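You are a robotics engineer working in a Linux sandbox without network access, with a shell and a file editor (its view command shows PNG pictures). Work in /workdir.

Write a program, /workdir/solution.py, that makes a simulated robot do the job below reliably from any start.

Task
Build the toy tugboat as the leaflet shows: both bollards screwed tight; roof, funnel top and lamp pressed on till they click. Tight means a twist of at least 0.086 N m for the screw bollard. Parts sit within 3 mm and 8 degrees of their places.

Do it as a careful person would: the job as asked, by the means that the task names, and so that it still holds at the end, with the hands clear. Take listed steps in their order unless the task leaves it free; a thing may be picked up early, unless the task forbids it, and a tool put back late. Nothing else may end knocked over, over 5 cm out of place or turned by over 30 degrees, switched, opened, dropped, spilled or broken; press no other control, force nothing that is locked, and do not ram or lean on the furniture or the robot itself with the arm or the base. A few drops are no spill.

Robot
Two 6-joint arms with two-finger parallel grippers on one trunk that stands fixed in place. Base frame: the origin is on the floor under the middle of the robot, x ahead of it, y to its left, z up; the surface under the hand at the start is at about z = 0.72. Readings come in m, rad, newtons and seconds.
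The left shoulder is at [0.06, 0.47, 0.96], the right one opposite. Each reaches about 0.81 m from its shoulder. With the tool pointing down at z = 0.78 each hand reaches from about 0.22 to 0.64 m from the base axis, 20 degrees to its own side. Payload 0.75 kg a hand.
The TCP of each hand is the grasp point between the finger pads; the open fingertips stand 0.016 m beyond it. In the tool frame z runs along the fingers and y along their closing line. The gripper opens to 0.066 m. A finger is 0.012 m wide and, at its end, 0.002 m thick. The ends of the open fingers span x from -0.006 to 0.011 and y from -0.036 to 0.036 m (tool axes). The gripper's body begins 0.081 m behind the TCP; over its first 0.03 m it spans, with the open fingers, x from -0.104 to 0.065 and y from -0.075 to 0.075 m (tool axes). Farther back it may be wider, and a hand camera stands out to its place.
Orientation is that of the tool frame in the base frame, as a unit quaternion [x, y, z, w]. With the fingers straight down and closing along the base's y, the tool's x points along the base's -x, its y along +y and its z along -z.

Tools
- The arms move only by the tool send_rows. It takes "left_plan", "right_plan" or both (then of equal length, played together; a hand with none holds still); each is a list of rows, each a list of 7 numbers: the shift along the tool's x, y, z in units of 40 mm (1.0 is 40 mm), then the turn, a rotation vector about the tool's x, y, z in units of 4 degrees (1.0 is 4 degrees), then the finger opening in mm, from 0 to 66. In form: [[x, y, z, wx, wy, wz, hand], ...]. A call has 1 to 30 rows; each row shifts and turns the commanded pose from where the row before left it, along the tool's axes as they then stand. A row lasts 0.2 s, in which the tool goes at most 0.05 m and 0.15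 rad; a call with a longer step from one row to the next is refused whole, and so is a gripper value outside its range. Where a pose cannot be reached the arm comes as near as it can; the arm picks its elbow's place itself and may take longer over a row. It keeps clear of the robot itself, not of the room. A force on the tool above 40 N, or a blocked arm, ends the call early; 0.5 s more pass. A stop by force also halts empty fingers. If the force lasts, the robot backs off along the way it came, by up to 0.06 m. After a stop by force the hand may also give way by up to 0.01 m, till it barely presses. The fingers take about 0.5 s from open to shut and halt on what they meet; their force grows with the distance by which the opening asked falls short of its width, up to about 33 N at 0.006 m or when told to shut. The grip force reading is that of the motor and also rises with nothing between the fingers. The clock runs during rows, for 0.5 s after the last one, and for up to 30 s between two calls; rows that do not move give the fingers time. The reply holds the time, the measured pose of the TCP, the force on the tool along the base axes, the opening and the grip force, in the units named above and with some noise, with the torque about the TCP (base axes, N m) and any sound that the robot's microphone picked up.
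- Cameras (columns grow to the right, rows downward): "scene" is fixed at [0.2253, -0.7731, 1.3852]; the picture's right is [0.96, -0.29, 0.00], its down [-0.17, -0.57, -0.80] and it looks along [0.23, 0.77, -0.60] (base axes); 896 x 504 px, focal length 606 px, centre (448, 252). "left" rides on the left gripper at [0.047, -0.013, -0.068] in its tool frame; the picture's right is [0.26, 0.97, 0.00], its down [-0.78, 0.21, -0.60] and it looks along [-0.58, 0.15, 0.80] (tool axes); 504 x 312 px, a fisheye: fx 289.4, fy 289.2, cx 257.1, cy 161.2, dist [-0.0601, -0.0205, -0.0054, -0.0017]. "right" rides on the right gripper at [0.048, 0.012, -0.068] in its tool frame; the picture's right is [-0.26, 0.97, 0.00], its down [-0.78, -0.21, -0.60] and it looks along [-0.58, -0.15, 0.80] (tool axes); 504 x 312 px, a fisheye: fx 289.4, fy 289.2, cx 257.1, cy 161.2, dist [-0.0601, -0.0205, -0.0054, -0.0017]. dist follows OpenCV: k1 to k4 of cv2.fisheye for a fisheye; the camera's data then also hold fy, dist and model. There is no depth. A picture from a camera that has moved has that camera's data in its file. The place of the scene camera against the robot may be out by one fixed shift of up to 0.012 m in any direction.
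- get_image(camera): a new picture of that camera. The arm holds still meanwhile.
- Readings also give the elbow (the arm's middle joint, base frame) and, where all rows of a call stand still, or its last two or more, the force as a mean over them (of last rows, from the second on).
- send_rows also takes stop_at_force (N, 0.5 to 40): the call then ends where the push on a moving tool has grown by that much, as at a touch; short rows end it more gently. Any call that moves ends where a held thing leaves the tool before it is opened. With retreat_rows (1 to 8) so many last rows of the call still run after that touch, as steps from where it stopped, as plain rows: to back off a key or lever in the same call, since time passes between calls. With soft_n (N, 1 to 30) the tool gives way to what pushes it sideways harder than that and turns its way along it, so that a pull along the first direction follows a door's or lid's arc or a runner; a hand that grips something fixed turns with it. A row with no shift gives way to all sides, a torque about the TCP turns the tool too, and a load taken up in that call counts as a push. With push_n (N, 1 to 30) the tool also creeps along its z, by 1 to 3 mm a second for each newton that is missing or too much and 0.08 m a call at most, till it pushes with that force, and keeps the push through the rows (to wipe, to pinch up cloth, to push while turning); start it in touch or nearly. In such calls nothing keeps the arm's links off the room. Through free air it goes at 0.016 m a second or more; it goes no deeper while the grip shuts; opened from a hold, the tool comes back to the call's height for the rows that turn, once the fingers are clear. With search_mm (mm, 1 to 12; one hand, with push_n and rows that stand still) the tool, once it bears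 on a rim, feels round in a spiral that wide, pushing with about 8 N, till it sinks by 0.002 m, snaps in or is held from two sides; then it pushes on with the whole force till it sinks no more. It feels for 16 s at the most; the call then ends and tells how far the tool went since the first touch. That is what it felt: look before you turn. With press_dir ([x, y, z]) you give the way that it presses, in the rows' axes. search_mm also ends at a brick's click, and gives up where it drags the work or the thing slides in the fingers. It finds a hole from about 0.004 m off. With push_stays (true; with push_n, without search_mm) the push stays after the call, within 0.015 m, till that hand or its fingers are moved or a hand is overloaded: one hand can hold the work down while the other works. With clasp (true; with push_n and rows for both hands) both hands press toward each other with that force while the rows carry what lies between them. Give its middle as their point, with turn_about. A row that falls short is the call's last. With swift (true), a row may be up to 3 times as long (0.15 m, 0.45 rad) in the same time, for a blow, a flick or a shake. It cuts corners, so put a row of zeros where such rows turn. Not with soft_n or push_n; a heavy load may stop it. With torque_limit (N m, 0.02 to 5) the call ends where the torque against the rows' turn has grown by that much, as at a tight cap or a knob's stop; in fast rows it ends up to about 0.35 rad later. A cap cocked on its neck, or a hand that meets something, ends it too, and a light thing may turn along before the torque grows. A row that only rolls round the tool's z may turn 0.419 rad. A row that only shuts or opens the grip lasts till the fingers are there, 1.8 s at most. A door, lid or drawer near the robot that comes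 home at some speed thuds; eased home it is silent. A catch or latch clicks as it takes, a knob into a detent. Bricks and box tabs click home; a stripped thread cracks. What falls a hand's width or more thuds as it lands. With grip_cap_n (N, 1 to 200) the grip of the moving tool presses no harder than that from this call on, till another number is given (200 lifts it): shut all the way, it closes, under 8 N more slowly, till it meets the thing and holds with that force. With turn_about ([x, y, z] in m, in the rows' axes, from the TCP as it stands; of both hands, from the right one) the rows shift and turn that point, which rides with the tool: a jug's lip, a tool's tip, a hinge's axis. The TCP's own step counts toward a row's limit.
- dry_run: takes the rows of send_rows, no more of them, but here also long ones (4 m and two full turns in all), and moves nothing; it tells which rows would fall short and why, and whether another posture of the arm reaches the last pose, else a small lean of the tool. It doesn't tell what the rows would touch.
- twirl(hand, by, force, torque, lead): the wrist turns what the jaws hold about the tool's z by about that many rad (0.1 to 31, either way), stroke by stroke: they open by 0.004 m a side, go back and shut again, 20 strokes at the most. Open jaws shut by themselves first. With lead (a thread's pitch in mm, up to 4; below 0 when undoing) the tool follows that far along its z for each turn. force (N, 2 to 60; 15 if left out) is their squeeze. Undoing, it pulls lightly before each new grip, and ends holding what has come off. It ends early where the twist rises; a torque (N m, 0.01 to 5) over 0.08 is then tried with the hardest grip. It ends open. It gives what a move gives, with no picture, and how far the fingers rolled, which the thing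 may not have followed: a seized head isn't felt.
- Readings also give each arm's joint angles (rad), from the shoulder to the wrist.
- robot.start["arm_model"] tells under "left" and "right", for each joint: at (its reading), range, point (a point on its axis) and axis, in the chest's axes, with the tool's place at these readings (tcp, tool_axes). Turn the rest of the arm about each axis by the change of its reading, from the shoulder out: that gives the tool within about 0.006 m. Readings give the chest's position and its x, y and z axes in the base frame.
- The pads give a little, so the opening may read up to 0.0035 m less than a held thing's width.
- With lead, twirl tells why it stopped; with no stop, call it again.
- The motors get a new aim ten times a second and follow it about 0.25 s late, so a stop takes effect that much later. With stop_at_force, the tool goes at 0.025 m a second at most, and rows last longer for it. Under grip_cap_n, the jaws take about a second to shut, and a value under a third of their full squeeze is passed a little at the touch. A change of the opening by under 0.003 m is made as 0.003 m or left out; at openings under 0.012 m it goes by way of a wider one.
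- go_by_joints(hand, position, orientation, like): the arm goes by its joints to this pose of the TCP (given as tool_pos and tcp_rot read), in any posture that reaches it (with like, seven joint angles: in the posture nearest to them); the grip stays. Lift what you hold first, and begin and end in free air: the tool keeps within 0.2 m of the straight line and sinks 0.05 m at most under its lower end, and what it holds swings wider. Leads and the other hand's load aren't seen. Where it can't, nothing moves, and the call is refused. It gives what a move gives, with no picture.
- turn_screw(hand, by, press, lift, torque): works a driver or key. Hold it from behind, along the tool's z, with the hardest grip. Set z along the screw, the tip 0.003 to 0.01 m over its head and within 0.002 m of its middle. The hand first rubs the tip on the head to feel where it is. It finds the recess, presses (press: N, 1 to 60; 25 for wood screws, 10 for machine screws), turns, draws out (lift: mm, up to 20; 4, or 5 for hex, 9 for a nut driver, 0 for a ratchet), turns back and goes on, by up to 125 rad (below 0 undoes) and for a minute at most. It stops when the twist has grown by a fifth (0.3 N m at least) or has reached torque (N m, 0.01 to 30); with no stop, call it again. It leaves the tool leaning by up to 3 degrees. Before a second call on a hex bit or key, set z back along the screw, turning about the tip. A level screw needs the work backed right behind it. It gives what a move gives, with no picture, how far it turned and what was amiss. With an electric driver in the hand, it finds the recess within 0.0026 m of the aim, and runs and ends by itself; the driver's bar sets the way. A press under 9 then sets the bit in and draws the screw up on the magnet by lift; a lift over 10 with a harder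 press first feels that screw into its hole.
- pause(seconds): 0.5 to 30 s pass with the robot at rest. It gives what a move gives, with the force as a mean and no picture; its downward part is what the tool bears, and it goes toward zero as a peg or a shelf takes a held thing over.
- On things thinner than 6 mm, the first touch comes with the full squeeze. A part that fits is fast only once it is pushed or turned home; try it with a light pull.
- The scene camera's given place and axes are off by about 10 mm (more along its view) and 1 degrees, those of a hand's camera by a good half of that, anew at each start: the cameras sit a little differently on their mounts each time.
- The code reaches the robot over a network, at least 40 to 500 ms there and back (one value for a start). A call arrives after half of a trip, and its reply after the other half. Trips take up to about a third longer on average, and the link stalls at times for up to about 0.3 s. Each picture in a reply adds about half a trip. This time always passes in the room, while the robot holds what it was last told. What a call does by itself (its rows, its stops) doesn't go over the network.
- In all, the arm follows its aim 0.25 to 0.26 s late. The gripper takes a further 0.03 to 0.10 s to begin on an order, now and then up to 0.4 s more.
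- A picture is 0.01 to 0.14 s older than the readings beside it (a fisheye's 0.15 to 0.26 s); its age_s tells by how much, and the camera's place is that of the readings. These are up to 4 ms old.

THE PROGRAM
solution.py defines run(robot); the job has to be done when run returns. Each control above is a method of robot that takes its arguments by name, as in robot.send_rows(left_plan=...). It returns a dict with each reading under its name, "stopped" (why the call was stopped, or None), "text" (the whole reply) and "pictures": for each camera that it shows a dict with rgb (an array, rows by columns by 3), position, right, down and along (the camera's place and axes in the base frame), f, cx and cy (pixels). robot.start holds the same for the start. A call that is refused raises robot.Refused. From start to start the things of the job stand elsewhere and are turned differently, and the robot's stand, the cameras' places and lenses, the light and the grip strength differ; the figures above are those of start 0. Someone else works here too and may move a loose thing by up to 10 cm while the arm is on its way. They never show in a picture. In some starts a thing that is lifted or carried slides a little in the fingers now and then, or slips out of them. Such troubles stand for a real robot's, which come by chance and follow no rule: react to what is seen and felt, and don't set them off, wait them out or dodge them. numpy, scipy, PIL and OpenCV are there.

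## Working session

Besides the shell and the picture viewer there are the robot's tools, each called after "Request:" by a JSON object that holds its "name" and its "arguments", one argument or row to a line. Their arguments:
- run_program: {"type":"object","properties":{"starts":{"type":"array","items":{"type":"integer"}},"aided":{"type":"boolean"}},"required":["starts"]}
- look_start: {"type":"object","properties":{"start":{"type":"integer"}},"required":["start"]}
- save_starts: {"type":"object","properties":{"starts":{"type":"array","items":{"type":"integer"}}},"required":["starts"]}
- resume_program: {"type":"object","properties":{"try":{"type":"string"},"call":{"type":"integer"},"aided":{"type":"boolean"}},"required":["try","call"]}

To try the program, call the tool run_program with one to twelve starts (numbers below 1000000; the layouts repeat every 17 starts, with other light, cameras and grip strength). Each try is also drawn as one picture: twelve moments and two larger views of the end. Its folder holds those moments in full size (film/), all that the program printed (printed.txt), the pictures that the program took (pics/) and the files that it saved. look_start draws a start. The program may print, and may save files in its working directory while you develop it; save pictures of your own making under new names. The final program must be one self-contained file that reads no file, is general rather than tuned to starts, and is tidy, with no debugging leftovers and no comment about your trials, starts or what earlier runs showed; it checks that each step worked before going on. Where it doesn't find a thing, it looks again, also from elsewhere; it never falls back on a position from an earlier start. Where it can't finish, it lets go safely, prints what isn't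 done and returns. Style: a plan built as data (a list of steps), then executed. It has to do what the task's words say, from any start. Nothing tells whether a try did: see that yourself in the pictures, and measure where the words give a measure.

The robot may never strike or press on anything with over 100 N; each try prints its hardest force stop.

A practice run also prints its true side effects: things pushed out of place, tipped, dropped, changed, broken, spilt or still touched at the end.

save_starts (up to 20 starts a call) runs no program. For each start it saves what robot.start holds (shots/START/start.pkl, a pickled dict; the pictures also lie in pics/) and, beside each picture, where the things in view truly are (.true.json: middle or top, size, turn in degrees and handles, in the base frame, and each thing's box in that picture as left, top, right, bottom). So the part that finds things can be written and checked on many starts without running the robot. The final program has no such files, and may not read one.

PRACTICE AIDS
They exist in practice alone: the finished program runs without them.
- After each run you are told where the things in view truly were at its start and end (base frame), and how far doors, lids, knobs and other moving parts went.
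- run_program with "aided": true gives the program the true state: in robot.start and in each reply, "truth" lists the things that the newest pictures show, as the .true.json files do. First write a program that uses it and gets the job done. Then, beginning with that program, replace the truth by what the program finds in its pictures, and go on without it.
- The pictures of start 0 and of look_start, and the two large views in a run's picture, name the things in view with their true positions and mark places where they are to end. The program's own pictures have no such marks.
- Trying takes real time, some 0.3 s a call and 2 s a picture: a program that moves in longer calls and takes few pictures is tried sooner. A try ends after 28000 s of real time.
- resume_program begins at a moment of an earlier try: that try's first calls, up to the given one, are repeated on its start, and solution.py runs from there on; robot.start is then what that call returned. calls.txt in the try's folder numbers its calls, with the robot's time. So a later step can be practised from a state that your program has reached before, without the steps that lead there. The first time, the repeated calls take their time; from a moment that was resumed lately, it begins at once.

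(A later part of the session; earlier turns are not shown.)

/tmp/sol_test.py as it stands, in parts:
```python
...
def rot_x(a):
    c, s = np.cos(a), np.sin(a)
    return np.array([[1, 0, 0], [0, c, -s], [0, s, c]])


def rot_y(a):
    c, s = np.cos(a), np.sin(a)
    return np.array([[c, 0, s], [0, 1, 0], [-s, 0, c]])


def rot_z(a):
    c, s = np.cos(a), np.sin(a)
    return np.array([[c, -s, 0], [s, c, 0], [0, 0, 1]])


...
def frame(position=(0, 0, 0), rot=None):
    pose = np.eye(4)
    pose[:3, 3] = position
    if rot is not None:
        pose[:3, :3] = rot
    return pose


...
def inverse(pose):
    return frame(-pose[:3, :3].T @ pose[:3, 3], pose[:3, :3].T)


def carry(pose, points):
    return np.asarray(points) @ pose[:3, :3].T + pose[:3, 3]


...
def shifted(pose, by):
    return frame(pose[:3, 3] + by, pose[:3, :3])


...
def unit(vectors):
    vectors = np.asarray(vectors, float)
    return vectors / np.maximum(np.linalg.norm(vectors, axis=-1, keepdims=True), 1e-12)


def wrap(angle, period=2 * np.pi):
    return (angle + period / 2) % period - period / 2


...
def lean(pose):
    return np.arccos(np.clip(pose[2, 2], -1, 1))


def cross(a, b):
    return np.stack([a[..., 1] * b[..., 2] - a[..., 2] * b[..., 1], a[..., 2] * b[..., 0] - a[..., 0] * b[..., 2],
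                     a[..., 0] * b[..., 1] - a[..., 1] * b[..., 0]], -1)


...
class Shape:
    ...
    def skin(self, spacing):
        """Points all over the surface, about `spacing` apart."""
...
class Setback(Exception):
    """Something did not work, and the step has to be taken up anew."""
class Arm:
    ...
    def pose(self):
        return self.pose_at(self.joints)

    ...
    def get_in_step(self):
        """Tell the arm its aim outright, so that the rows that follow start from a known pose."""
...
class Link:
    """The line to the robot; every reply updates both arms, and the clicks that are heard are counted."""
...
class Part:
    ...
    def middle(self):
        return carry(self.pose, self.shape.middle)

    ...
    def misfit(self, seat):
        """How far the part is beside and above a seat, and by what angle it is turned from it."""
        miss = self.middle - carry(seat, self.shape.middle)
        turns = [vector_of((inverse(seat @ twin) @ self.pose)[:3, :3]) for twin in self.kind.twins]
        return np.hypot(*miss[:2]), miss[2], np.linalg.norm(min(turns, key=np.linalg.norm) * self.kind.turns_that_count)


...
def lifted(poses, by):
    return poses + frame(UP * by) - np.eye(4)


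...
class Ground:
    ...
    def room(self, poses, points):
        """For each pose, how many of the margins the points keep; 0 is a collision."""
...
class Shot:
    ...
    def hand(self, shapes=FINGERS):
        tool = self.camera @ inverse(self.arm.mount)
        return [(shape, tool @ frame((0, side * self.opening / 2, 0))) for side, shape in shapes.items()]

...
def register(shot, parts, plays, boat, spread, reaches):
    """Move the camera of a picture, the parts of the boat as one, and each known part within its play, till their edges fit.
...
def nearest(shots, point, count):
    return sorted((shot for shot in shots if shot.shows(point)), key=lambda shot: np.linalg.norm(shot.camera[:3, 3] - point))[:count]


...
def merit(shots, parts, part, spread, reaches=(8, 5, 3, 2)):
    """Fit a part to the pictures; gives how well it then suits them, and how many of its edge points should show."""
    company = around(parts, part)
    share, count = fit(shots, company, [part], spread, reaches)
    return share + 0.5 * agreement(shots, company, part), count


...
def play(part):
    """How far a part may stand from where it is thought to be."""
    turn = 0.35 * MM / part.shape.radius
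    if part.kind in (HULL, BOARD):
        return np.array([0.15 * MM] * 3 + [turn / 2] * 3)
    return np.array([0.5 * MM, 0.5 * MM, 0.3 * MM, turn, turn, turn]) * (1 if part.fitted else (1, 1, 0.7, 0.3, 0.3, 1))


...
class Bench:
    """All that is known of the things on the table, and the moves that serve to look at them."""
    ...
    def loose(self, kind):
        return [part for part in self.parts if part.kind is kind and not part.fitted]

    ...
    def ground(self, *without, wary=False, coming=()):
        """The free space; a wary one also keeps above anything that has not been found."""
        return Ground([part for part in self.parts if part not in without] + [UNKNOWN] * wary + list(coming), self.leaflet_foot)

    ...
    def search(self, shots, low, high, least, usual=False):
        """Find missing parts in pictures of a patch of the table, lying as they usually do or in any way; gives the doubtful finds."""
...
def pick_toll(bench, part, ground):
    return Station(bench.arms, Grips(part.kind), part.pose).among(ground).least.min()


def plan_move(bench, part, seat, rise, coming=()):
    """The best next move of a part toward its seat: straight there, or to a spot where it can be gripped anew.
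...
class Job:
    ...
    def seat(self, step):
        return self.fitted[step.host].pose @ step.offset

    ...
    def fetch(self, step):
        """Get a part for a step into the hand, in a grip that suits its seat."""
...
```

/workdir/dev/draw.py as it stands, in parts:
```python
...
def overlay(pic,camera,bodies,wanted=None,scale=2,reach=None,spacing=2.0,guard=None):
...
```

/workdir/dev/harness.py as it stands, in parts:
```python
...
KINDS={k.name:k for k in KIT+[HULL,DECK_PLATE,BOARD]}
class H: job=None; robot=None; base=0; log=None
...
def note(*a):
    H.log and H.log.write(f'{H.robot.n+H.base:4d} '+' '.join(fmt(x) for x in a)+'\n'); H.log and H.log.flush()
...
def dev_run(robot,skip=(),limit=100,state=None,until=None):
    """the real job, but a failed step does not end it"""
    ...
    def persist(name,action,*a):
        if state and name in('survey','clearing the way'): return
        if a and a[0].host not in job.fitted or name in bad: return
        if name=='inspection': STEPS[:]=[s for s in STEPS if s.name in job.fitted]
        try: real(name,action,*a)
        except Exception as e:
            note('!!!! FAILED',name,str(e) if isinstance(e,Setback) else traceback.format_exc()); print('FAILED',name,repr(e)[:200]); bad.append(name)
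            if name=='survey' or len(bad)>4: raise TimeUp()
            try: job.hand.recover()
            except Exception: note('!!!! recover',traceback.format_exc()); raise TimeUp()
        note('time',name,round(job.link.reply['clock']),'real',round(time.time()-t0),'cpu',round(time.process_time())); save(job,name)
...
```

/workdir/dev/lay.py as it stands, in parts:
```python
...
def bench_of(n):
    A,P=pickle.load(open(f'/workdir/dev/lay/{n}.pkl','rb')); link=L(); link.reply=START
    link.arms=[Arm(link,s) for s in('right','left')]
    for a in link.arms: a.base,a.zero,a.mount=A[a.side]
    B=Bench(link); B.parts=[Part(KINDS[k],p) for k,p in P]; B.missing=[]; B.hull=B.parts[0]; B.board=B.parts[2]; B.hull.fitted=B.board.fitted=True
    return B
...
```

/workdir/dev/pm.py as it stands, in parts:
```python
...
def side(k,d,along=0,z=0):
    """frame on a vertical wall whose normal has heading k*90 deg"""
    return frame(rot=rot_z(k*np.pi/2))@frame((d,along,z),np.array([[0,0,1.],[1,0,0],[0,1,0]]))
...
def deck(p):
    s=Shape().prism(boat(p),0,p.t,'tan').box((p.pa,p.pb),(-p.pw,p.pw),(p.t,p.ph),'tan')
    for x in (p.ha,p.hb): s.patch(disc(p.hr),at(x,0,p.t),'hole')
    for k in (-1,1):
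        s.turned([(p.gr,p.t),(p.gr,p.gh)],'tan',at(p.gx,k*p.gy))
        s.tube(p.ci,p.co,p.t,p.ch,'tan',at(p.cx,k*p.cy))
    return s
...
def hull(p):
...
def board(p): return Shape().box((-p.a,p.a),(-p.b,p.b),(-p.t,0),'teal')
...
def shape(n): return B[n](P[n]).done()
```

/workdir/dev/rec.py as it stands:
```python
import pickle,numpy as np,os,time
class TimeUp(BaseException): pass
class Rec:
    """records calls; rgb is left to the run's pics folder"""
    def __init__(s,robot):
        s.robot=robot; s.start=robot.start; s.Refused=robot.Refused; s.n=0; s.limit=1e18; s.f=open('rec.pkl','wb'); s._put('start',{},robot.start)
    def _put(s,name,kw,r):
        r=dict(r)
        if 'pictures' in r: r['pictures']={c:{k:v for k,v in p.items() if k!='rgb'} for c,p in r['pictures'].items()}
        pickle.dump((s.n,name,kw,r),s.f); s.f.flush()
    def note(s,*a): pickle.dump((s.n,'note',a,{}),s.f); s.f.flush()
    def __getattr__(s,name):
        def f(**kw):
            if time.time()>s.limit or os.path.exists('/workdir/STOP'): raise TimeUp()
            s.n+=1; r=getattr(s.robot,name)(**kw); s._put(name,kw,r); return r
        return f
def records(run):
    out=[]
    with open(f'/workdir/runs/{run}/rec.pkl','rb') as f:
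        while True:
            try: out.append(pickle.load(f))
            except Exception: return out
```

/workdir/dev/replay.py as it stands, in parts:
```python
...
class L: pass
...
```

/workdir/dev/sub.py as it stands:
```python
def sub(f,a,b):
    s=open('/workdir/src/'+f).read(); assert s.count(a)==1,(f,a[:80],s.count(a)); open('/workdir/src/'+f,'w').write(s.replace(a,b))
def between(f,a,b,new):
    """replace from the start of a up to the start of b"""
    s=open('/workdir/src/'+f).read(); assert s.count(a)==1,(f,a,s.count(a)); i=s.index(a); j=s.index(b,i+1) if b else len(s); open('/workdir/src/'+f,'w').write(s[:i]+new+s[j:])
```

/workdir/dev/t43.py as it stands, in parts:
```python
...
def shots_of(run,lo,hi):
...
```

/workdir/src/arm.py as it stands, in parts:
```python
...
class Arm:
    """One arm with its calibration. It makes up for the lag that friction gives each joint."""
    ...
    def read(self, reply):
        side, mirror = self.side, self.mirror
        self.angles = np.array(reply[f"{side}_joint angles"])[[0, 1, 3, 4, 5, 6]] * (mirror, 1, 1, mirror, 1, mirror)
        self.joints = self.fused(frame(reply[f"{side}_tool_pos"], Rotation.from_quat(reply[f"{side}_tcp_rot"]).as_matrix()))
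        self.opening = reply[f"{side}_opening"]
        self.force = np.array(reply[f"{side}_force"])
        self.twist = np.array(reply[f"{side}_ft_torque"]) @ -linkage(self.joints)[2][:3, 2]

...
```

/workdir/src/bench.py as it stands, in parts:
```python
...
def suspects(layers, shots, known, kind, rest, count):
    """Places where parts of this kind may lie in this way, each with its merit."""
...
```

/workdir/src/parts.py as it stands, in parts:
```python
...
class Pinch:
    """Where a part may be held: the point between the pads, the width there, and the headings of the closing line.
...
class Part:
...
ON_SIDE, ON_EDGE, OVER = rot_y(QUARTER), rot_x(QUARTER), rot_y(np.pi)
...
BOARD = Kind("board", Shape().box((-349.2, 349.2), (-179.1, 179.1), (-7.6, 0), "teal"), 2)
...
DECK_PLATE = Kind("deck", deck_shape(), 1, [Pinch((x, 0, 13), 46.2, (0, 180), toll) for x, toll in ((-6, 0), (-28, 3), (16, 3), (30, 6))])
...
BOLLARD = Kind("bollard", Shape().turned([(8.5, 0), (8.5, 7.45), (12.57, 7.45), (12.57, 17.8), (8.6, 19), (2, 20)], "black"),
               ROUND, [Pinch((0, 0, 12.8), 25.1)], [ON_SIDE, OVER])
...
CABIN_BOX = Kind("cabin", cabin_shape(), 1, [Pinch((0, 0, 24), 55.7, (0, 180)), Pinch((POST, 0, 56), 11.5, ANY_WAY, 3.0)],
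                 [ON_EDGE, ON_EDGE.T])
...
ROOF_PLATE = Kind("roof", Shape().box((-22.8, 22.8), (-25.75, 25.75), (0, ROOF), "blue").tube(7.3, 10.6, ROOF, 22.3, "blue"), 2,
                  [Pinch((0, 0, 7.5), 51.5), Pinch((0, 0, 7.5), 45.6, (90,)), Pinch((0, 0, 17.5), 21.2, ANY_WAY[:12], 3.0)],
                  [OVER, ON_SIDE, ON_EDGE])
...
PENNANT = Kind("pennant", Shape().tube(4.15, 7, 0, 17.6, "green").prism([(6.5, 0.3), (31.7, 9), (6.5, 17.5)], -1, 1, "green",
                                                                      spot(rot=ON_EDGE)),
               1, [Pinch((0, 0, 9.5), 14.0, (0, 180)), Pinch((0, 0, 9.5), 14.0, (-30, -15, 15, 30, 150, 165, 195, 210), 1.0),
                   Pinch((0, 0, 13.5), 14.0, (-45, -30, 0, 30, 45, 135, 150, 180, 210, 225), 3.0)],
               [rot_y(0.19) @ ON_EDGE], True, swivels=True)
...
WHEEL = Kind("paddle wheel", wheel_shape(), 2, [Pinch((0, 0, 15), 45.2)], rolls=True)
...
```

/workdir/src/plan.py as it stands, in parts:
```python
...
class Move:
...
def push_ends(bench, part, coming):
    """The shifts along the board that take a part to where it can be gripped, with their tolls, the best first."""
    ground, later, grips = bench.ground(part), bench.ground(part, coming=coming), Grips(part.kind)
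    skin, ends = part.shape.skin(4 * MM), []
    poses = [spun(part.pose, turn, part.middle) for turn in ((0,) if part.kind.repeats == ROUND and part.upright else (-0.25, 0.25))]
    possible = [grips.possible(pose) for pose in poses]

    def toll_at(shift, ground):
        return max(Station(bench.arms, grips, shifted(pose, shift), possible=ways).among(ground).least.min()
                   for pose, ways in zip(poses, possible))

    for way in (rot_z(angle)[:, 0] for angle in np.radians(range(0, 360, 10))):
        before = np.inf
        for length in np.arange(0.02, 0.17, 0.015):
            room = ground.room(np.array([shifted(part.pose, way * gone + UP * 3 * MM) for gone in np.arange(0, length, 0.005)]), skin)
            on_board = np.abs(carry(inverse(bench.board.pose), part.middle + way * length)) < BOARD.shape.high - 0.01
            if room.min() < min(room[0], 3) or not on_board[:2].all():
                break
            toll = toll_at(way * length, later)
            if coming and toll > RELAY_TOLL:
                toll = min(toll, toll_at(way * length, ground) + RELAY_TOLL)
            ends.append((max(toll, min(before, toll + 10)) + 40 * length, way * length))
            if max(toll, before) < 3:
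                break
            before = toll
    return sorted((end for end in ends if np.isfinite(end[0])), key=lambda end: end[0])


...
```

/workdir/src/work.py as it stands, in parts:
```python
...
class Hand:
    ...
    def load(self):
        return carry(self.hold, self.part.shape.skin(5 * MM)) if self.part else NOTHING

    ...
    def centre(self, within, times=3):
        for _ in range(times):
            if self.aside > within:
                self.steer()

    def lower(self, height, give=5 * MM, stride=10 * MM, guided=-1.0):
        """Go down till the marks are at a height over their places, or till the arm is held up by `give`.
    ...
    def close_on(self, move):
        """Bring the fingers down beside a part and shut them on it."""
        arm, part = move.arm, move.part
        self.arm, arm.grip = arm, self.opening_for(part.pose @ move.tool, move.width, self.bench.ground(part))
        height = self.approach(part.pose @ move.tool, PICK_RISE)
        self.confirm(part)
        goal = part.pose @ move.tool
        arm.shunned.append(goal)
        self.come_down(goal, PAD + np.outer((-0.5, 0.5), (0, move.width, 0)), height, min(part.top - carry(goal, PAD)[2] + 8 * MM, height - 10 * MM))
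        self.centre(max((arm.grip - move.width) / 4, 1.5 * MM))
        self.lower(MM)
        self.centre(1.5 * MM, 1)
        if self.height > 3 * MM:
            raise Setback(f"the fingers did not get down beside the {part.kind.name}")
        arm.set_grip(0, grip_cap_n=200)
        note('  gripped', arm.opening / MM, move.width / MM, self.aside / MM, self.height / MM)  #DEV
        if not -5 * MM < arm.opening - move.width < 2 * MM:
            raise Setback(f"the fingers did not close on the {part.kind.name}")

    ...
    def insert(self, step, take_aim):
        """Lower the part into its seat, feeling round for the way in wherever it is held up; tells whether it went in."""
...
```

```bash
cd /workdir; cat > dev/t51.py <<'E'
"""stable poses of each part from its hull"""
from harness import *
from scipy.spatial import ConvexHull
def com(shape):
    c=shape.vertices[shape.quads]; t=np.concatenate([c[:,[0,1,2]],c[:,[0,2,3]]]); v=np.einsum('ij,ij->i',t[:,0],np.cross(t[:,1],t[:,2]))/6
    return (t.sum(1)/4*v[:,None]).sum(0)/v.sum()
rng=np.random.default_rng(0)
for kind in list(dict.fromkeys(KIT))+[DECK_PLATE]:
    P=kind.shape.vertices; c=com(kind.shape); V=P[ConvexHull(P).vertices]-c
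    D=unit(rng.normal(size=(1500,3)))
    for it in range(1500):
        s=0.02*0.997**it; v=V[(D@V.T).argmax(1)]; g=v-D*(v*D).sum(1,keepdims=True); D=unit(D-s*unit(g))
    U_=-D; groups=[]
    for u in U_:
        key=np.array([np.degrees(np.arccos(u[2])),0 if kind.repeats==ROUND or abs(u[2])>.995 else np.degrees(np.arctan2(u[1],u[0]))%(360/kind.repeats)])
        for g in groups:
            if abs(g[0][0]-key[0])<3 and abs(wrap(g[0][1]-key[1],360/kind.repeats))<5: g[1]+=1; break
        else: groups.append([key,1])
    print(kind.name,'com',(c*1e3).round(1),[(g[0].round().tolist(),round(g[1]/15)) for g in sorted(groups,key=lambda g:-g[1]) if g[1]>8])
E
python3 dev/t51.py
```

```text
cabin com [ 0.5 -0.  19.5] [([0.0, 0.0], 27), ([90.0, 90.0], 25), ([90.0, 270.0], 24), ([146.0, 180.0], 8), ([90.0, 0.0], 5), ([90.0, 180.0], 5), ([111.0, 360.0], 4), ([146.0, 215.0], 1)]
paddle wheel com [0. 0. 0.] [([90.0, 180.0], 18), ([135.0, 0.0], 18), ([45.0, 0.0], 16), ([180.0, 0.0], 9), ([0.0, 0.0], 7), ([109.0, 110.0], 4), ([90.0, 118.0], 4), ([109.0, 70.0], 4), ([62.0, 90.0], 4), ([71.0, 70.0], 4), ([90.0, 62.0], 4), ([118.0, 90.0], 3), ([71.0, 110.0], 3)]
wheelhouse com [ 0.   0.  17.1] [([90.0, 180.0], 34), ([90.0, 90.0], 24), ([0.0, 0.0], 22), ([180.0, 0.0], 19)]
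roof com [ 0.  -0.   6.2] [([0.0, 0.0], 39), ([180.0, 0.0], 18), ([136.0, 0.0], 13), ([90.0, 180.0], 12), ([142.0, 90.0], 10), ([90.0, 90.0], 8)]
ballast weight com [ 0.  -0.   9.7] [([90.0, 0.0], 51), ([180.0, 0.0], 25), ([0.0, 0.0], 24)]
funnel top com [0.  0.  7.1] [([90.0, 0.0], 46), ([0.0, 0.0], 29), ([180.0, 0.0], 25)]
red funnel ring com [ 0.  -0.   6.9] [([90.0, 0.0], 41), ([0.0, 0.0], 30), ([180.0, 0.0], 29)]
white funnel ring com [ 0.  -0.   6.9] [([90.0, 0.0], 44), ([180.0, 0.0], 29), ([0.0, 0.0], 27)]
life ring com [-0.  -0.   5.7] [([0.0, 0.0], 43), ([180.0, 0.0], 41), ([90.0, 0.0], 16)]
barrel com [ 0.  -0.  13.7] [([90.0, 0.0], 80), ([0.0, 0.0], 11), ([180.0, 0.0], 9)]
bollard com [ 0.  0. 11.] [([90.0, 0.0], 35), ([180.0, 0.0], 28), ([61.0, 0.0], 26), ([0.0, 0.0], 11)]
mast com [-0.   0.  21.1] [([90.0, 0.0], 98), ([0.0, 0.0], 2)]
pennant com [2.9 0.  8.8] [([90.0, 259.0], 30), ([90.0, 101.0], 29), ([0.0, 0.0], 18), ([180.0, 0.0], 17), ([90.0, 352.0], 2), ([90.0, 7.0], 2), ([90.0, 94.0], 1)]
lamp com [ 0.  -0.   9.1] [([90.0, 0.0], 90), ([0.0, 0.0], 10)]
deck com [-8.7 -0.   5.3] [([180.0, 0.0], 52), ([0.0, 0.0], 44), ([90.0, 270.0], 2), ([90.0, 90.0], 2)]
```

```bash
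cd /workdir; python3 - <<'E'
import re
s=open('/tmp/e1.py').read()
s=re.sub(r"sub\('(\w+)',",r"sub('\1.py',",s)
i=s.index("sub('arm.py','''        picture"); j=s.index("sub('plan.py'")
s=s[:i]+s[j:]
s+='''
sub('parts.py',"[Pinch((0, 0, 12.8), 25.1)], [ON_SIDE, OVER])","[Pinch((0, 0, 12.8), 25.1)], [ON_SIDE, OVER, rot_y(1.07)])")
sub('parts.py',"[Pinch((0, 0, 7.5), 32.0)], [], True","[Pinch((0, 0, 7.5), 32.0)], [ON_SIDE], True")
sub('parts.py',"                 [ON_EDGE, ON_EDGE.T])","                 [ON_EDGE, ON_EDGE.T, ON_SIDE, ON_SIDE.T, rot_x(1.98), rot_x(-1.98), rot_y(2.55), rot_y(-1.94)])")
sub('parts.py',"                  [OVER, ON_SIDE, ON_EDGE])","                  [OVER, ON_SIDE, ON_EDGE, rot_y(2.37), rot_x(2.48)])")
sub('parts.py',"[Pinch((0, 0, 15), 45.2)], rolls=True)","[Pinch((0, 0, 15), 45.2)], [rot_x(1.08)], rolls=True)")
sub('plan.py',"abs(rest[2, 2]) < 0.5 and not part.upright","abs(rest[2, 2]) < 0.1 and not part.upright")
sub('bench.py',"""        found.append(max(trials, key=lambda trial: trial[0]))
""","""        worth, part = max(trials, key=lambda trial: trial[0])
        if 0.3 < worth < 1.05 and not usual:
            leaning = Part(kind, part.pose)
            better = merit(nearest(shots, part.middle, 5), known, leaning, LEANING, (12, 8, 6, 5, 3, 2))[0] - 0.15
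            worth, part = (better, leaning) if better > worth else (worth, part)
        found.append((worth, part))
""")
sub('bench.py',"def suspects(layers, shots, known, kind, rest, count):\\n    \\"\\"\\"Places where parts of this kind may lie in this way, each with its merit.","def suspects(layers, shots, known, kind, rest, count, usual):\\n    \\"\\"\\"Places where parts of this kind may lie in this way, flat as usual or leaning on something, each with its merit.")
sub('bench.py',"kind, rest, self.missing.count(kind))]","kind, rest, self.missing.count(kind), usual)]")
sub('bench.py',"DRIFT = ","LEANING = np.array([6 * MM] * 3 + [0.2] * 3)\\nDRIFT = ")
'''
exec(s)
E
python3 - <<'E'
import sys; sys.path[:0]=['/workdir/dev']
from harness import *
for k in (CABIN_BOX,BOLLARD,ROOF_PLATE,WHEEL):
    for r in k.rests:
        z=carry(r,k.shape.vertices); low=z[z[:,2]<0.6*MM]; print(k.name,round(np.degrees(lean(r))),len(low),(np.ptp(low[:,:2],axis=0)*1e3).round())
E
cat dev/t43.py | head -40
```

```text
cabin 0 4 [100.  56.]
cabin 90 86 [100.  35.]
cabin 90 86 [100.  35.]
cabin 90 6 [35. 56.]
cabin 90 6 [35. 56.]
cabin 113 2 [100.   0.]
cabin 113 2 [100.   0.]
cabin 146 8 [80. 38.]
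cabin 111 7 [54. 56.]
bollard 0 24 [17. 17.]
bollard 90 6 [10.  7.]
bollard 180 24 [4. 4.]
bollard 61 6 [9. 7.]
roof 0 4 [46. 52.]
roof 180 48 [21. 21.]
roof 90 4 [11. 52.]
roof 90 4 [46. 11.]
roof 136 5 [17. 52.]
roof 142 5 [46. 19.]
paddle wheel 0 12 [19. 45.]
paddle wheel 62 7 [19. 22.]
"""bundle adjustment of the finished boat: heights and height scales of the parts"""
from replay import *
import copy
def shots_of(run,lo,hi):
    look_of(run,hi); R,G=_c[run_of(run)] if False else __import__('replay')._c[run_of(run)]
    st=pickle.load(open(sorted(glob.glob(f'/workdir/runs/{run}/state*.pkl'))[-1],'rb')); link=L(); link.reply=R[0][3]
    arms={}
    for d in st['arms']:
        a=Arm(link,d['side']); a.__dict__.update(d); a.trim=np.eye(4); arms[a.side]=a
    out=[]
    for k,(f,kw,r) in G.items():
        if lo<=k<=hi:
            d=dict(r['pictures'][kw['camera']]); d['rgb']=cv2.imread(f)[...,::-1]; a=arms[kw['camera']]; a.read([x[3] for x in R if x[0]<=k and 'left_opening' in x[3]][-1]); p=Picture(d)
            a.joints=a.fused(p.given@inverse(a.nominal_mount)); out.append(Shot(a,p))
    P=[Part(KINDS[k],p) for k,p,f in st['parts']]
    for p in P: p.fitted=True
    return out,P
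if __name__=='__main__':
  for run,lo,hi in(('029_start0',1040,1064),('029_start13',977,1000),('029_start14',1166,1190)):
    shots,P=shots_of(run,lo,hi); first=[p.pose.copy() for p in P]
    for s in shots:
        register(s,P,{p:play(p) for p in P},[p for p in P if p.kind is not BOARD],DRIFT*2,(8,4,2))
        for p,f in zip(P,first): p.pose=f.copy()
    n=6*len(shots)+7*len(P); tot=np.zeros(n); scale=np.zeros(len(P))
    spread=np.concatenate([np.tile([5*MM]*3+[0.02]*3,len(shots))]+[[1e-6]*7 if p.kind is HULL else [0.7*MM,0.7*MM,3*MM,0.004,0.004,0.01,0.03] for p in P])
    for p in P: p.shape=copy.copy(p.shape); p.v0=p.shape.vertices.copy()
    for reach in(5,4,3,3,2,2,2):
        found=[(i,s,p,e) for i,s in enumerate(shots) for p,e in s.edges(P,P,reach,2.0)]
        normal,pull=np.diag(spread**-2),tot/spread**2; fits=[]
        for i,s,p,e in found:
            miss,slope,w=edge_terms(s.picture,inverse(s.camera)@p.pose,e,max(0.6,0.4*reach))
            T=np.hstack([-in_frame(slope,p.pose,s.camera),slope,slope[:,2:3]*e.points[:,2:3]]); ix=np.append(np.arange(6)+6*i,6*len(shots)+7*P.index(p)+np.arange(7))
            normal[np.ix_(ix,ix)]+=T.T@(T*w[:,None]); pull[ix]+=T.T@(w*miss); fits.extend((abs(miss)<0.8)&(w>0))
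        step=-np.linalg.solve(normal,pull); tot+=step
        for i,s in enumerate(shots): s.slack=s.slack@nudge(step[6*i:6*i+6])
        for j,p in enumerate(P):
            o=6*len(shots)+7*j; p.pose=p.pose@nudge(step[o:o+6]); p.shape.vertices=p.v0*(1,1,1+tot[o+6])
    print(run,len(shots),np.mean(fits))
    for j,p in sorted(enumerate(P),key=lambda x:first[x[0]][2,3]):
        o=6*len(shots)+7*j; z=(p.pose[2,3]-BOARD_TOP)*1000
```

```bash
cd /workdir; sed -i 's/rot_x(1.98), rot_x(-1.98)/rot_x(2.01), rot_x(-2.01)/' src/parts.py; cd dev; cat > t52.py <<'E'
from t43 import *
from harness import H
import io
H.log=sys.stdout; H.robot=type('R',(),{'n':0})()
run='029_start12'
shots,P=shots_of(run,783,792)
st=pickle.load(open(sorted(glob.glob(f'/workdir/runs/{run}/state*.pkl'))[-1],'rb'))
for p,x in zip(P,st['parts']): p.fitted=x[2]
link=L(); link.arms=[]
from rec import records
R=records(run); link.reply=R[0][3]
for d in st['arms']:
    a=Arm(link,d['side']); a.__dict__.update(d); a.trim=np.eye(4); link.arms.append(a)
B=Bench(link); B.parts=P; B.hull=P[st['hull']]; B.board=P[st['board']]; B.missing=[KINDS[k] for k in st['missing']]; print(st['missing'],len(shots))
first=[p.pose.copy() for p in P]
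for s in shots:
    register(s,P,{p:play(p) for p in P},[p for p in P if p.fitted and p.kind is not BOARD],DRIFT,(8,4,2))
    for p,f in zip(P,first): p.pose=f.copy()
tr=[x for r in R if r[0]==791 for x in r[3]['truth'] if 'cabin' in x['name']]; print(tr)
c=np.array(tr[0]['centre']); t=time.time()
B.missing=[CABIN_BOX]
B.search(shots,c[:2]-0.12,c[:2]+0.12,SURE); print(time.time()-t)
cab=B.loose(CABIN_BOX)
if cab:
    part=cab[0]; deck=[p for p in P if p.kind is DECK_PLATE][0]; seat=deck.pose@STEPS[9].offset
    cv2.imwrite('/workdir/v/a.png',np.hstack([overlay(s.picture,s.camera,[(p.shape,p.pose) for p in B.parts],reach=2,spacing=3.0) for s in shots]))
    for k in range(5):
        t=time.time(); m=plan_move(B,part,seat,0.04); print('move',m.toll,m.relay is not None,time.time()-t, np.isfinite(m.toll) and (m.arm.side,m.width,np.degrees(np.pi-lean(part.pose@m.tool))),pick_toll(B,part,B.ground(part)))
        if m.relay is None: break
        part.pose=m.relay; print(np.degrees(lean(part.pose)),part.middle)
E
python3 t52.py
```

```text
Traceback (most recent call last):
  File "/workdir/dev/t52.py", line 6, in <module>
    shots,P=shots_of(run,783,792)
            ~~~~~~~~^^^^^^^^^^^^^
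  File "/workdir/dev/t43.py", line 5, in shots_of
    look_of(run,hi); R,G=_c[run_of(run)] if False else __import__('replay')._c[run_of(run)]
    ~~~~~~~^^^^^^^^
  File "/workdir/dev/replay.py", line 18, in look_of
    R,G=_c[run]; f,kw,r=G[n]; st=pickle.load(open(f'/workdir/runs/{run}/o{n:04d}.pkl','rb'))
                        ~^^^
KeyError: 792
```

```bash
cd /workdir/dev; sed -i 's/783,792/783,791/' t52.py; python3 t52.py
```

```text
['cabin'] 3
[{'name': 'toy tug cabin', 'centre': [0.668, -0.267, 0.75], 'size': [0.1, 0.056, 0.087], 'yaw': -36.0, 'tilt': 116, 'foot_top_z': [0.706, 0.794]}]
   0   found cabin 1.11 [677.3 -265.7 749.9] 115.16
11.013808488845825
move inf False 0.23200011253356934 False inf
```

```bash
cd /workdir/dev; cat > t53.py <<'E'
"""can parts be got from every way of lying? random spots on the board"""
from lay import *
import io,contextlib
class Tele:
    def __init__(s,B,out): s.B,s.out,s.part=B,out,None
    def push(s,part,k): s.out.append(f'PUSH{np.linalg.norm(k.shift)*1000:.0f}'); part.pose=shifted(part.pose,k.shift)
    def take(s,m):
        T=m.part.pose@m.tool; s.part=m.part; s.out.append(f'{m.arm.side[0]}{np.degrees(np.pi-lean(T)):.0f}w{m.width*1000:.0f}({m.toll:.0f})')
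    def set_down(s,pose): s.part.pose=pose; s.part=None; s.out.append(f'>{np.degrees(lean(pose)):.0f}')
rng=np.random.default_rng(int(sys.argv[1])); only=sys.argv[2:]
seen=set()
for i,st in enumerate(STEPS):
    if st.kind in seen or only and not any(o in st.name for o in only): continue
    seen.add(st.kind)
    for r,rest in enumerate(st.kind.rests):
        if r==0 and len(st.kind.rests)>1: continue
        res=[]
        for trial in range(2):
            n=int(rng.integers(17)); B=bench_of(n); out=[]; J=Job.__new__(Job); J.bench=B; J.fitted={'hull':B.hull}; J.hand=Tele(B,out)
            for s in STEPS[:i]:
                p=B.loose(s.kind)[0]; p.pose=J.seat(s); p.fitted=True; J.fitted[s.name]=p
            part=B.loose(st.kind)[0]
            for p in B.loose(st.kind)[1:]: B.parts.remove(p)
            g=B.ground(part); seat=J.seat(st)
            for _ in range(500):
                xy=part.middle[:2]+(seat[:2,3]-part.middle[:2])*rng.random()+rng.normal(size=2)*0.035
                pose=frame((*xy,BOARD_TOP),rot_z(rng.random()*6.28))@rest
                if g.room(lifted(pose,3*MM)[None],part.shape.skin(4*MM))[0]>1 and (np.abs(carry(inverse(B.board.pose),pose[:3,3]))[:2]<(0.33,0.16)).all(): break
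            part.pose=pose; t=time.time()
            try: J.fetch(st)
            except Setback as e: out.append('FAIL '+str(e)[:18])
            res.append(f"L{n} {(carry(inverse(B.hull.pose),pose[:3,3])[:2]*1000).round().astype(int).tolist()} {' '.join(out)} {time.time()-t:.0f}s")
        print(st.kind.name,round(np.degrees(lean(rest))),' | '.join(res),flush=True)
E
(timeout 560 python3 t53.py 1 weight deck bollard barrel life cabin > /tmp/a.txt 2>&1 &); timeout 560 python3 t53.py 1 funnel wheel roof mast pennant lamp > /tmp/b.txt 2>&1; sleep 5; cat /tmp/a.txt /tmp/b.txt
```

```text
ballast weight 90 L8 [-225, -105] l40w28(4) 0s | L8 [-333, -145] l40w28(7) 0s
deck 0 L7 [-39, -156] r5w46(0) 0s | L13 [-15, -139] l5w46(0) 0s
bollard 90 L2 [-261, -50] l0w25(12) >90 l40w25(2) 2s | L11 [-334, -42] l40w25(2) 0s
bollard 180 L0 [-171, -46] PUSH22 l50w25(13) >90 l40w25(2) 66s | L3 [-171, 83] PUSH40 PUSH40 PUSH40 l50w25(16) >90 l40w25(2) 74s
bollard 61 L11 [-243, -68] l11w25(2) 0s | L12 [-232, -85] l36w25(1) 0s
barrel 90 L7 [-320, -155] l0w19(10) >90 r45w19(2) 2s | L15 [-216, -62] l45w19(3) 0s
life ring 90 L9 [-152, -89] l42w32(9) 3s | L13 [-125, -82] l40w32(6) 0s
cabin 90 L13 [289, 56] r20w12(16) >0 r20w56(1) 5s | L2 [240, 59] r20w12(16) >0 l0w56(0) 5s
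cabin 90 L4 [162, 72] PUSH40 PUSH35 r18w12(28) >90 l40w12(8) 44s | L6 [176, 69] PUSH40 PUSH40 r10w12(23) >90 l45w12(8) 43s
cabin 90 L15 [242, 94] r55w56(10) >0 r5w56(0) 5s | L4 [149, 69] PUSH40 r18w12(25) >90 l50w56(3) 29s
red funnel ring 90 L8 [70, -79] r20w30(4) 0s | L8 [152, -101] r40w30(2) 0s
white funnel ring 90 L7 [212, -40] r40w30(4) 0s | L13 [249, -126] r40w30(2) 0s
funnel top 90 L8 [45, -99] r20w32(4) 0s | L8 [215, -127] r20w32(4) 0s
funnel top 180 L7 [-19, 94] PUSH40 PUSH40 PUSH40 r50w32(13) >90 r40w32(2) 77s | L10 [51, 84] PUSH22 PUSH40 r50w32(16) >90 r40w32(2) 83s
wheelhouse 90 L7 [232, 34] r40w48(3) 0s | L15 [108, -58] r40w48(2) 0s
wheelhouse 90 L15 [173, -7] r35w42(7) 0s | L14 [196, -21] r30w42(3) 0s
wheelhouse 180 L9 [148, 43] PUSH40 PUSH40 r50w48(13) >90 r45w48(2) 49s | L7 [157, 87] r50w48(12) >90 r45w48(2) 2s
roof 180 L6 [214, -35] r50w52(12) >90 r30w52(3) 4s | L4 [159, 38] r50w46(13) >90 l30w46(3) 4s
roof 90 L4 [192, -26] r0w52(10) >90 r40w52(3) 3s | L13 [282, 53] r40w52(3) 0s
roof 90 L16 [192, -20] r0w46(10) >90 l20w46(3) 4s | L3 [218, -4] r20w46(3) 0s
roof 136 L13 [177, -57] r36w52(11) >90 l35w52(3) 4s | L4 [217, -12] r16w52(10) >90 r35w52(3) 3s
roof 142 L2 [297, 42] r12w46(11) >90 r20w46(3) 4s | L6 [155, -34] PUSH40 r12w46(11) >90 r20w46(3) 33s
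mast 90 L5 [114, -95] r10w14(15) >90 r40w14(2) 2s | L11 [92, -101] r40w14(6) 0s
pennant 90 L7 [141, -147] FAIL there is no way to 1s | L2 [111, -145] FAIL there is no way to 1s
lamp 90 L1 [245, -142] r35w14(3) 0s | L2 [199, -65] r40w14(3) 0s
paddle wheel 62 L9 [-203, 47] FAIL there is no way to 1s | L11 [-281, 53] FAIL there is no way to 1s
```

```bash
cd /workdir; cat > /tmp/e2.py <<'E'
import sys; sys.path.insert(0,'/workdir/dev')
from sub import *
sub('parts.py','''135, 150, 180, 210, 225), 3.0)],''','''135, 150, 180, 210, 225), 3.0),
                   *(Pinch((0, side * out, 8.8), 14.0, (80, 90, 100), 4 + out) for side in (-1, 1) for out in (3.5, 5, 6.5))],''')
sub('parts.py','''[Pinch((0, 0, 15), 45.2)], [rot_x(1.08)]''','''[Pinch((0, 0, 15), 45.2), Pinch((0, 19, 0), 46.2, (90, 270), 8.0)], [rot_x(1.08)]''')
sub('work.py','''        self.lower(MM)
        self.centre(1.5 * MM, 1)
''','''        self.lower(-MM if part.kind is PENNANT and not part.upright else MM)
        self.centre(1.5 * MM, 1)
''')
sub('work.py','''        """Bring the fingers down beside a part and shut them on it."""''','''        """Bring the fingers down beside a part and shut them on it; by a lying pennant they go right down to its flag."""''')
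E
python3 /tmp/e2.py; cd dev; for i in 1 2 3; do timeout 250 python3 t53.py $i pennant paddle; done
```

```text
pennant 90 L8 [137, -90] r20w14(25) 7s | L8 [228, -119] PUSH35 PUSH35 PUSH35 PUSH35 PUSH35 PUSH35 PUSH35 PUSH35 FAIL the pennant cannot 141s
paddle wheel 62 L7 [-251, 77] l22w46(24) >0 l5w45(0) 1s | L13 [-267, 43] l22w46(24) >0 l5w45(0) 1s
pennant 90 L14 [272, -150] r20w14(22) 6s | L4 [109, -54] PUSH35 r20w14(21) 32s
paddle wheel 62 L14 [-272, 9] l27w46(25) >0 l20w45(1) 1s | L11 [-304, 56] l27w46(25) >0 l20w45(1) 1s
pennant 90 L13 [263, -136] r20w14(23) 6s | L1 [162, 82] r40w14(34) >0 r35w14(2) 8s
paddle wheel 62 L11 [-216, 3] l22w46(25) >0 l20w45(1) 1s | L9 [-248, 28] l22w46(24) >0 l5w45(0) 1s
```

```bash
cd /workdir; cat > /tmp/e3.py <<'E'
import sys; sys.path.insert(0,'/workdir/dev')
from sub import *
sub('parts.py','(80, 90, 100), 4 + out)','(80, 90, 100), out)')
sub('plan.py','''    for way in (rot_z(angle)[:, 0] for angle in np.radians(range(0, 360, 10))):
        before = np.inf
''','''    limit = toll_at(np.zeros(3), later) - 3
    for way in (rot_z(angle)[:, 0] for angle in np.radians(range(0, 360, 10))):
        before = np.inf
''')
sub('plan.py','''            ends.append((max(toll, min(before, toll + 10)) + 40 * length, way * length))
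''','''            if toll < limit:
                ends.append((max(toll, min(before, toll + 10)) + 40 * length, way * length))
''')
sub('plan.py','''    return sorted((end for end in ends if np.isfinite(end[0])), key=lambda end: end[0])''','''    return sorted(ends, key=lambda end: end[0])''')
sub('plan.py','''to where it can be gripped, with their tolls, the best first.''','''to where it is easier to grip, with their tolls, the best first.''')
E
python3 /tmp/e3.py; cd dev; (timeout 570 python3 t24.py 1 2 3 4 5 6 7 8 > /tmp/a.txt 2>&1 &) ; timeout 560 python3 t24.py 9 10 11 12 13 14 15 16; sleep 15; cat /tmp/a.txt
```

```text
9 [0.51 0.02] 16 |5s|; cabin:r35(7)*
10 [ 0.51 -0.03] 17 |5s|; ballast weight:l45(8); bollard:l0(8)>
11 [ 0.51 -0.13] 19 |5s|; ballast weight:l0(8)>; ballast weight:l20(11)>; bollard:l0(8)>; wheelhouse:r-10(13)*>
12 [ 0.57 -0.03] 133 PUSH funnel top r46 y-35 toll 89.6 off 1 [ -4. -22.]; PUSH funnel top r30 y-19 toll 8.1 off 2 [ -0. -22.]; PUSH funnel top r32 y34 toll 4.0 off 3 [  8. -21.]; |116s|; ballast weight:l10(11)>; deck:r35(9); bollard:l-0(8)>; barrel:l0(8)>; cabin:r25(12)>; funnel top:r50(7)
13 [0.46 0.02] 88 PUSH red funnel ring l38 y-2 toll 3.1 off 17 [ -0. -40.]; PUSH red funnel ring r28 y34 toll 2.9 off 17 [-12. -33.]; |70s|; pennant:r-25(10)>; lamp:r0(14)>
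14 [ 0.56 -0.08] 18 |5s|; ballast weight:l0(17)>; ballast weight:r40(10); ballast weight:l30(21)>; ballast weight:r40(10); bollard:l0(8)>; barrel:l5(7)>; lamp:r30(5)
15 [ 0.46 -0.03] 47 PUSH red funnel ring r37 y-33 toll 2.9 off 17 [ 7. 39.]; red funnel ring:l20(12)>; |37s|
16 [0.51 0.02] 65 PUSH red funnel ring r46 y-23 toll 45.8 off 17 [ -0. -22.]; PUSH red funnel ring r49 y-27 toll 10.8 off 17 [  7. -39.]; |53s|
1 [0.51 0.02] 21 |5s|; cabin:r0(8)>; pennant:r15(12)>
2 [0.46 0.07] 16 |5s|; pennant:r-40(12)
3 [0.51 0.02] 19 |5s|; pennant:r0(10)>
4 [0.56 0.02] 19 |6s|; ballast weight:l-40(5); bollard:l45(5); cabin:r40(8)*
5 [ 0.46 -0.13] 47 PUSH ballast weight r44 y-33 toll 2.1 off 19 [-7. 39.]; |33s|; ballast weight:l40(12)>; bollard:l0(8)>
6 [0.51 0.07] 163 PUSH red funnel ring l32 y-19 toll 5.3 off 17 [ 0. 40.]; PUSH red funnel ring l26 y-33 toll 3.1 off 17 [ 0. 40.]; red funnel ring:l15(11)>; PUSH funnel top r33 y-19 toll 5.8 off 3 [ -4. -22.]; PUSH funnel top r30 y-19 toll 3.9 off 2 [ -4. -22.]; |152s|; cabin:r-15(8)>; wheelhouse:r-45(6)*
7 [ 0.46 -0.13] 18 |5s|; ballast weight:l-0(8)>; bollard:l-5(8)>; barrel:l10(7)>
8 [ 0.5  -0.07] 23 |6s|; ballast weight:l-0(8)>; bollard:r40(6); barrel:r50(6); lamp:r-0(10)>
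```

```bash
cd /workdir; cat >> dev/harness.py <<'E'
def inject(p,kinds=None):
    """now and then open the fingers in the middle of a carry"""
    real,real_call,seen=Bench.go,Link.call,{}
    rng=np.random.default_rng(int(time.time()*1e6)%2**31+os.getpid()); armed=[]
    def go(self,arm,joints,ground,load=NOTHING):
        part=H.job.hand.part
        if len(load) and part and seen.get(part.kind,0)<KIT.count(part.kind)+(part.kind is DECK_PLATE) and rng.random()<(p.get(part.kind.name,p['*'])):
            seen[part.kind]=seen.get(part.kind,0)+1; armed.append(arm)
        try: return real(self,arm,joints,ground,load)
        finally: armed.clear()
    def call(self,name,**kw):
        if armed and name=='send_rows' and len(kw.get(armed[0].side+'_plan',[]))>4:
            arm=armed.pop(); rows=[list(r) for r in kw[arm.side+'_plan']]; k=int(rng.integers(1,len(rows)-2)); rows=rows[:k+3]
            for r in rows[k:]: r[6]=min(66,arm.opening/MM+6)
            real_call(self,name,**{arm.side+'_plan':rows}); real_call(self,name,**{arm.side+'_plan':[[0]*7]})
            note('!! INJECT',H.job.hand.part.kind.name,k,arm.pose[:3,3]/MM); arm.get_in_step(); raise Setback('injected drop')
        return real_call(self,name,**kw)
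    Bench.go,Link.call=go,call
E
python3 - <<'E'
s=open('/workdir/dev/harness.py').read()
s=s.replace("""            if name=='survey' or len(bad)>4: raise TimeUp()
""","""            if name in('survey','deck') or len(bad)>3 or not isinstance(e,Setback): raise TimeUp()
            if a:
                for q in job.bench.loose(a[0].kind):
                    if q.misfit(job.seat(a[0]))[0]<0.006: q.fitted=True
""")
open('/workdir/dev/harness.py','w').write(s)
E
cat > solution.py <<'E'
import sys; sys.path[:0]=['/workdir/dev']
from harness import *
def run(robot):
    jobmod.TRIES=4
    inject({'*':0.6})
    dev_run(robot,limit=25,until='aft bollard')
E
```

```text
(no output)
```

Request:
{"name": "run_program", "arguments": {
  "starts": [10,11,4],
  "aided": true
}}

```text
start 10: the program ran to its end; ended at 741 s after 362 calls; force stops 0; side effects: none; picture: runs/032_start10/film.png
truly, at the start (base frame, m): ballast weight middle [0.529, 0.327, 0.738], turned -29.0 degrees; ballast weight middle [0.505, 0.247, 0.738], turned 137.0 degrees; toy tug deck middle [0.355, -0.015, 0.737], turned -89.0 degrees; toy tug cabin middle [0.594, -0.317, 0.771], turned -179.0 degrees; wheelhouse middle [0.498, -0.233, 0.746], turned 177.0 degrees; red funnel ring middle [0.358, -0.339, 0.735], turned -160.0 degrees; white funnel ring middle [0.302, -0.335, 0.735], turned -101.0 degrees; red funnel ring middle [0.35, -0.19, 0.735], turned -86.0 degrees; toy mast middle [0.325, -0.242, 0.761], turned -83.0 degrees; pennant middle [0.607, -0.215, 0.737], turned -107.0 degrees; life ring middle [0.318, 0.302, 0.733], turned 19.0 degrees; toy barrel middle [0.343, 0.185, 0.742], turned -160.0 degrees; life ring middle [0.314, 0.241, 0.733], turned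 145.0 degrees; toy barrel middle [0.415, 0.152, 0.742], turned 10.0 degrees; paddle wheel middle [0.584, 0.201, 0.751], turned -162.0 degrees; screw bollard middle [0.42, 0.32, 0.738], turned -117.0 degrees
truly, at the end (base frame, m): toy tug deck middle [0.51, -0.027, 0.781], turned -89.0 degrees; toy tug cabin middle [0.594, -0.317, 0.771], turned -180.0 degrees; wheelhouse middle [0.498, -0.233, 0.746], turned 177.0 degrees; red funnel ring middle [0.358, -0.339, 0.735], turned -160.0 degrees; white funnel ring middle [0.302, -0.335, 0.735], turned -102.0 degrees; red funnel ring middle [0.35, -0.19, 0.735], turned -86.0 degrees; toy mast middle [0.325, -0.242, 0.761], turned -83.0 degrees; pennant middle [0.607, -0.215, 0.737], turned -107.0 degrees; life ring middle [0.318, 0.302, 0.733], turned 19.0 degrees; toy barrel middle [0.343, 0.185, 0.742], turned -160.0 degrees; life ring middle [0.314, 0.241, 0.733], turned 145.0 degrees; toy barrel middle [0.415, 0.152, 0.742], turned 10.0 degrees; screw bollard middle [0.509, 0.082, 0.788], turned -77.0 degrees; screw bollard middle [0.38, 0.262, 0.738], turned -34.0 degrees; wheelhouse roof middle [0.485, -0.31, 0.739], turned -89.0 degrees; funnel top middle [0.61, -0.152, 0.736], turned -107.0 degrees
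aft ballast weight: injected drop
aft ballast weight: injected drop
undone [] astray []

start 11: the program ran to its end; ended at 914 s after 490 calls; force stops 0; side effects: none; picture: runs/032_start11/film.png
truly, at the start (base frame, m): ballast weight middle [0.367, 0.206, 0.738], turned -95.0 degrees; ballast weight middle [0.578, 0.1, 0.738], turned 26.0 degrees; toy tug deck middle [0.355, -0.115, 0.737], turned -89.0 degrees; toy tug cabin middle [0.589, -0.344, 0.771], turned -143.0 degrees; wheelhouse middle [0.616, -0.15, 0.746], turned 96.0 degrees; red funnel ring middle [0.405, -0.305, 0.735], turned -86.0 degrees; white funnel ring middle [0.381, -0.377, 0.735], turned 148.0 degrees; red funnel ring middle [0.485, -0.323, 0.735], turned 24.0 degrees; toy mast middle [0.325, -0.342, 0.761], turned -83.0 degrees; pennant middle [0.455, -0.438, 0.737], turned -170.0 degrees; life ring middle [0.317, 0.19, 0.733], turned 34.0 degrees; toy barrel middle [0.448, 0.075, 0.742], turned -6.0 degrees; life ring middle [0.501, 0.128, 0.733], turned 56.0 degrees; toy barrel middle [0.358, 0.057, 0.742], turned -173.0 degrees; paddle wheel middle [0.575, 0.165, 0.751], turned -89.0 degrees; screw bollard middle [0.41, 0.195, 0.738], turned -93.0 degrees
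truly, at the end (base frame, m): toy tug deck middle [0.509, -0.125, 0.781], turned -90.0 degrees; toy tug cabin middle [0.589, -0.344, 0.771], turned -143.0 degrees; wheelhouse middle [0.616, -0.15, 0.746], turned 96.0 degrees; red funnel ring middle [0.405, -0.305, 0.735], turned -86.0 degrees; white funnel ring middle [0.381, -0.377, 0.735], turned 148.0 degrees; red funnel ring middle [0.485, -0.323, 0.735], turned 23.0 degrees; toy mast middle [0.325, -0.342, 0.761], turned -83.0 degrees; pennant middle [0.455, -0.438, 0.737], turned -170.0 degrees; life ring middle [0.317, 0.19, 0.733], turned 34.0 degrees; toy barrel middle [0.42, 0.113, 0.738], turned 41.0 degrees; life ring middle [0.501, 0.128, 0.733], turned 56.0 degrees; toy barrel middle [0.358, 0.057, 0.742], turned -173.0 degrees; paddle wheel middle [0.575, 0.165, 0.751], turned -89.0 degrees; screw bollard middle [0.41, 0.164, 0.741], turned -127.0 degrees; screw bollard middle [0.51, -0.017, 0.788], turned -90.0 degrees; wheelhouse roof middle [0.599, -0.442, 0.739], turned 73.0 degrees
aft ballast weight: injected drop
fore ballast weight: injected drop
aft bollard: injected drop
aft bollard: injected drop
undone [] astray []

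start 4: the program ran to its end; ended at 1414 s after 754 calls; force stops 0; side effects: none; picture: runs/032_start4/film.png
truly, at the start (base frame, m): ballast weight middle [0.59, 0.372, 0.738], turned 28.0 degrees; ballast weight middle [0.353, 0.279, 0.738], turned -167.0 degrees; toy tug deck middle [0.405, 0.035, 0.737], turned -89.0 degrees; toy tug cabin middle [0.625, -0.23, 0.771], turned -88.0 degrees; wheelhouse middle [0.547, -0.192, 0.746], turned -1.0 degrees; red funnel ring middle [0.455, -0.155, 0.735], turned -86.0 degrees; white funnel ring middle [0.458, -0.265, 0.735], turned 72.0 degrees; red funnel ring middle [0.404, -0.279, 0.735], turned -176.0 degrees; toy mast middle [0.375, -0.192, 0.761], turned -83.0 degrees; pennant middle [0.348, -0.243, 0.737], turned -55.0 degrees; life ring middle [0.38, 0.345, 0.733], turned -91.0 degrees; toy barrel middle [0.378, 0.234, 0.742], turned 37.0 degrees; life ring middle [0.436, 0.28, 0.733], turned 70.0 degrees; toy barrel middle [0.556, 0.32, 0.742], turned -20.0 degrees; paddle wheel middle [0.62, 0.292, 0.751], turned -18.0 degrees; screw bollard middle [0.51, 0.363, 0.738], turned -120.0 degrees
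truly, at the end (base frame, m): ballast weight middle [0.561, 0.002, 0.756], turned -90.0 degrees; ballast weight middle [0.56, 0.067, 0.756], turned 0.0 degrees; toy tug deck middle [0.479, 0.007, 0.768], turned -90.0 degrees; toy tug cabin middle [0.642, -0.162, 0.771], turned -91.0 degrees; wheelhouse middle [0.547, -0.192, 0.746], turned -1.0 degrees; red funnel ring middle [0.455, -0.155, 0.735], turned -86.0 degrees; white funnel ring middle [0.458, -0.265, 0.735], turned 72.0 degrees; red funnel ring middle [0.404, -0.279, 0.735], turned -176.0 degrees; toy mast middle [0.375, -0.192, 0.761], turned -83.0 degrees; pennant middle [0.348, -0.243, 0.737], turned -55.0 degrees; life ring middle [0.38, 0.345, 0.733], turned -91.0 degrees; toy barrel middle [0.378, 0.234, 0.742], turned 37.0 degrees; life ring middle [0.436, 0.28, 0.733], turned 70.0 degrees; toy barrel middle [0.556, 0.32, 0.742], turned -20.0 degrees; paddle wheel middle [0.62, 0.292, 0.751], turned -18.0 degrees; screw bollard middle [0.51, 0.363, 0.738], turned -120.0 degrees
aft ballast weight: injected drop
aft ballast weight: injected drop
fore ballast weight: no ballast weight is to be seen
deck: injected drop
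deck: no deck is to be seen
deck: no deck is to be seen
deck: no deck is to be seen
FAILED deck Setback('deck keeps going wrong')
TIME UP
undone ['deck', 'aft bollard'] astray []
```

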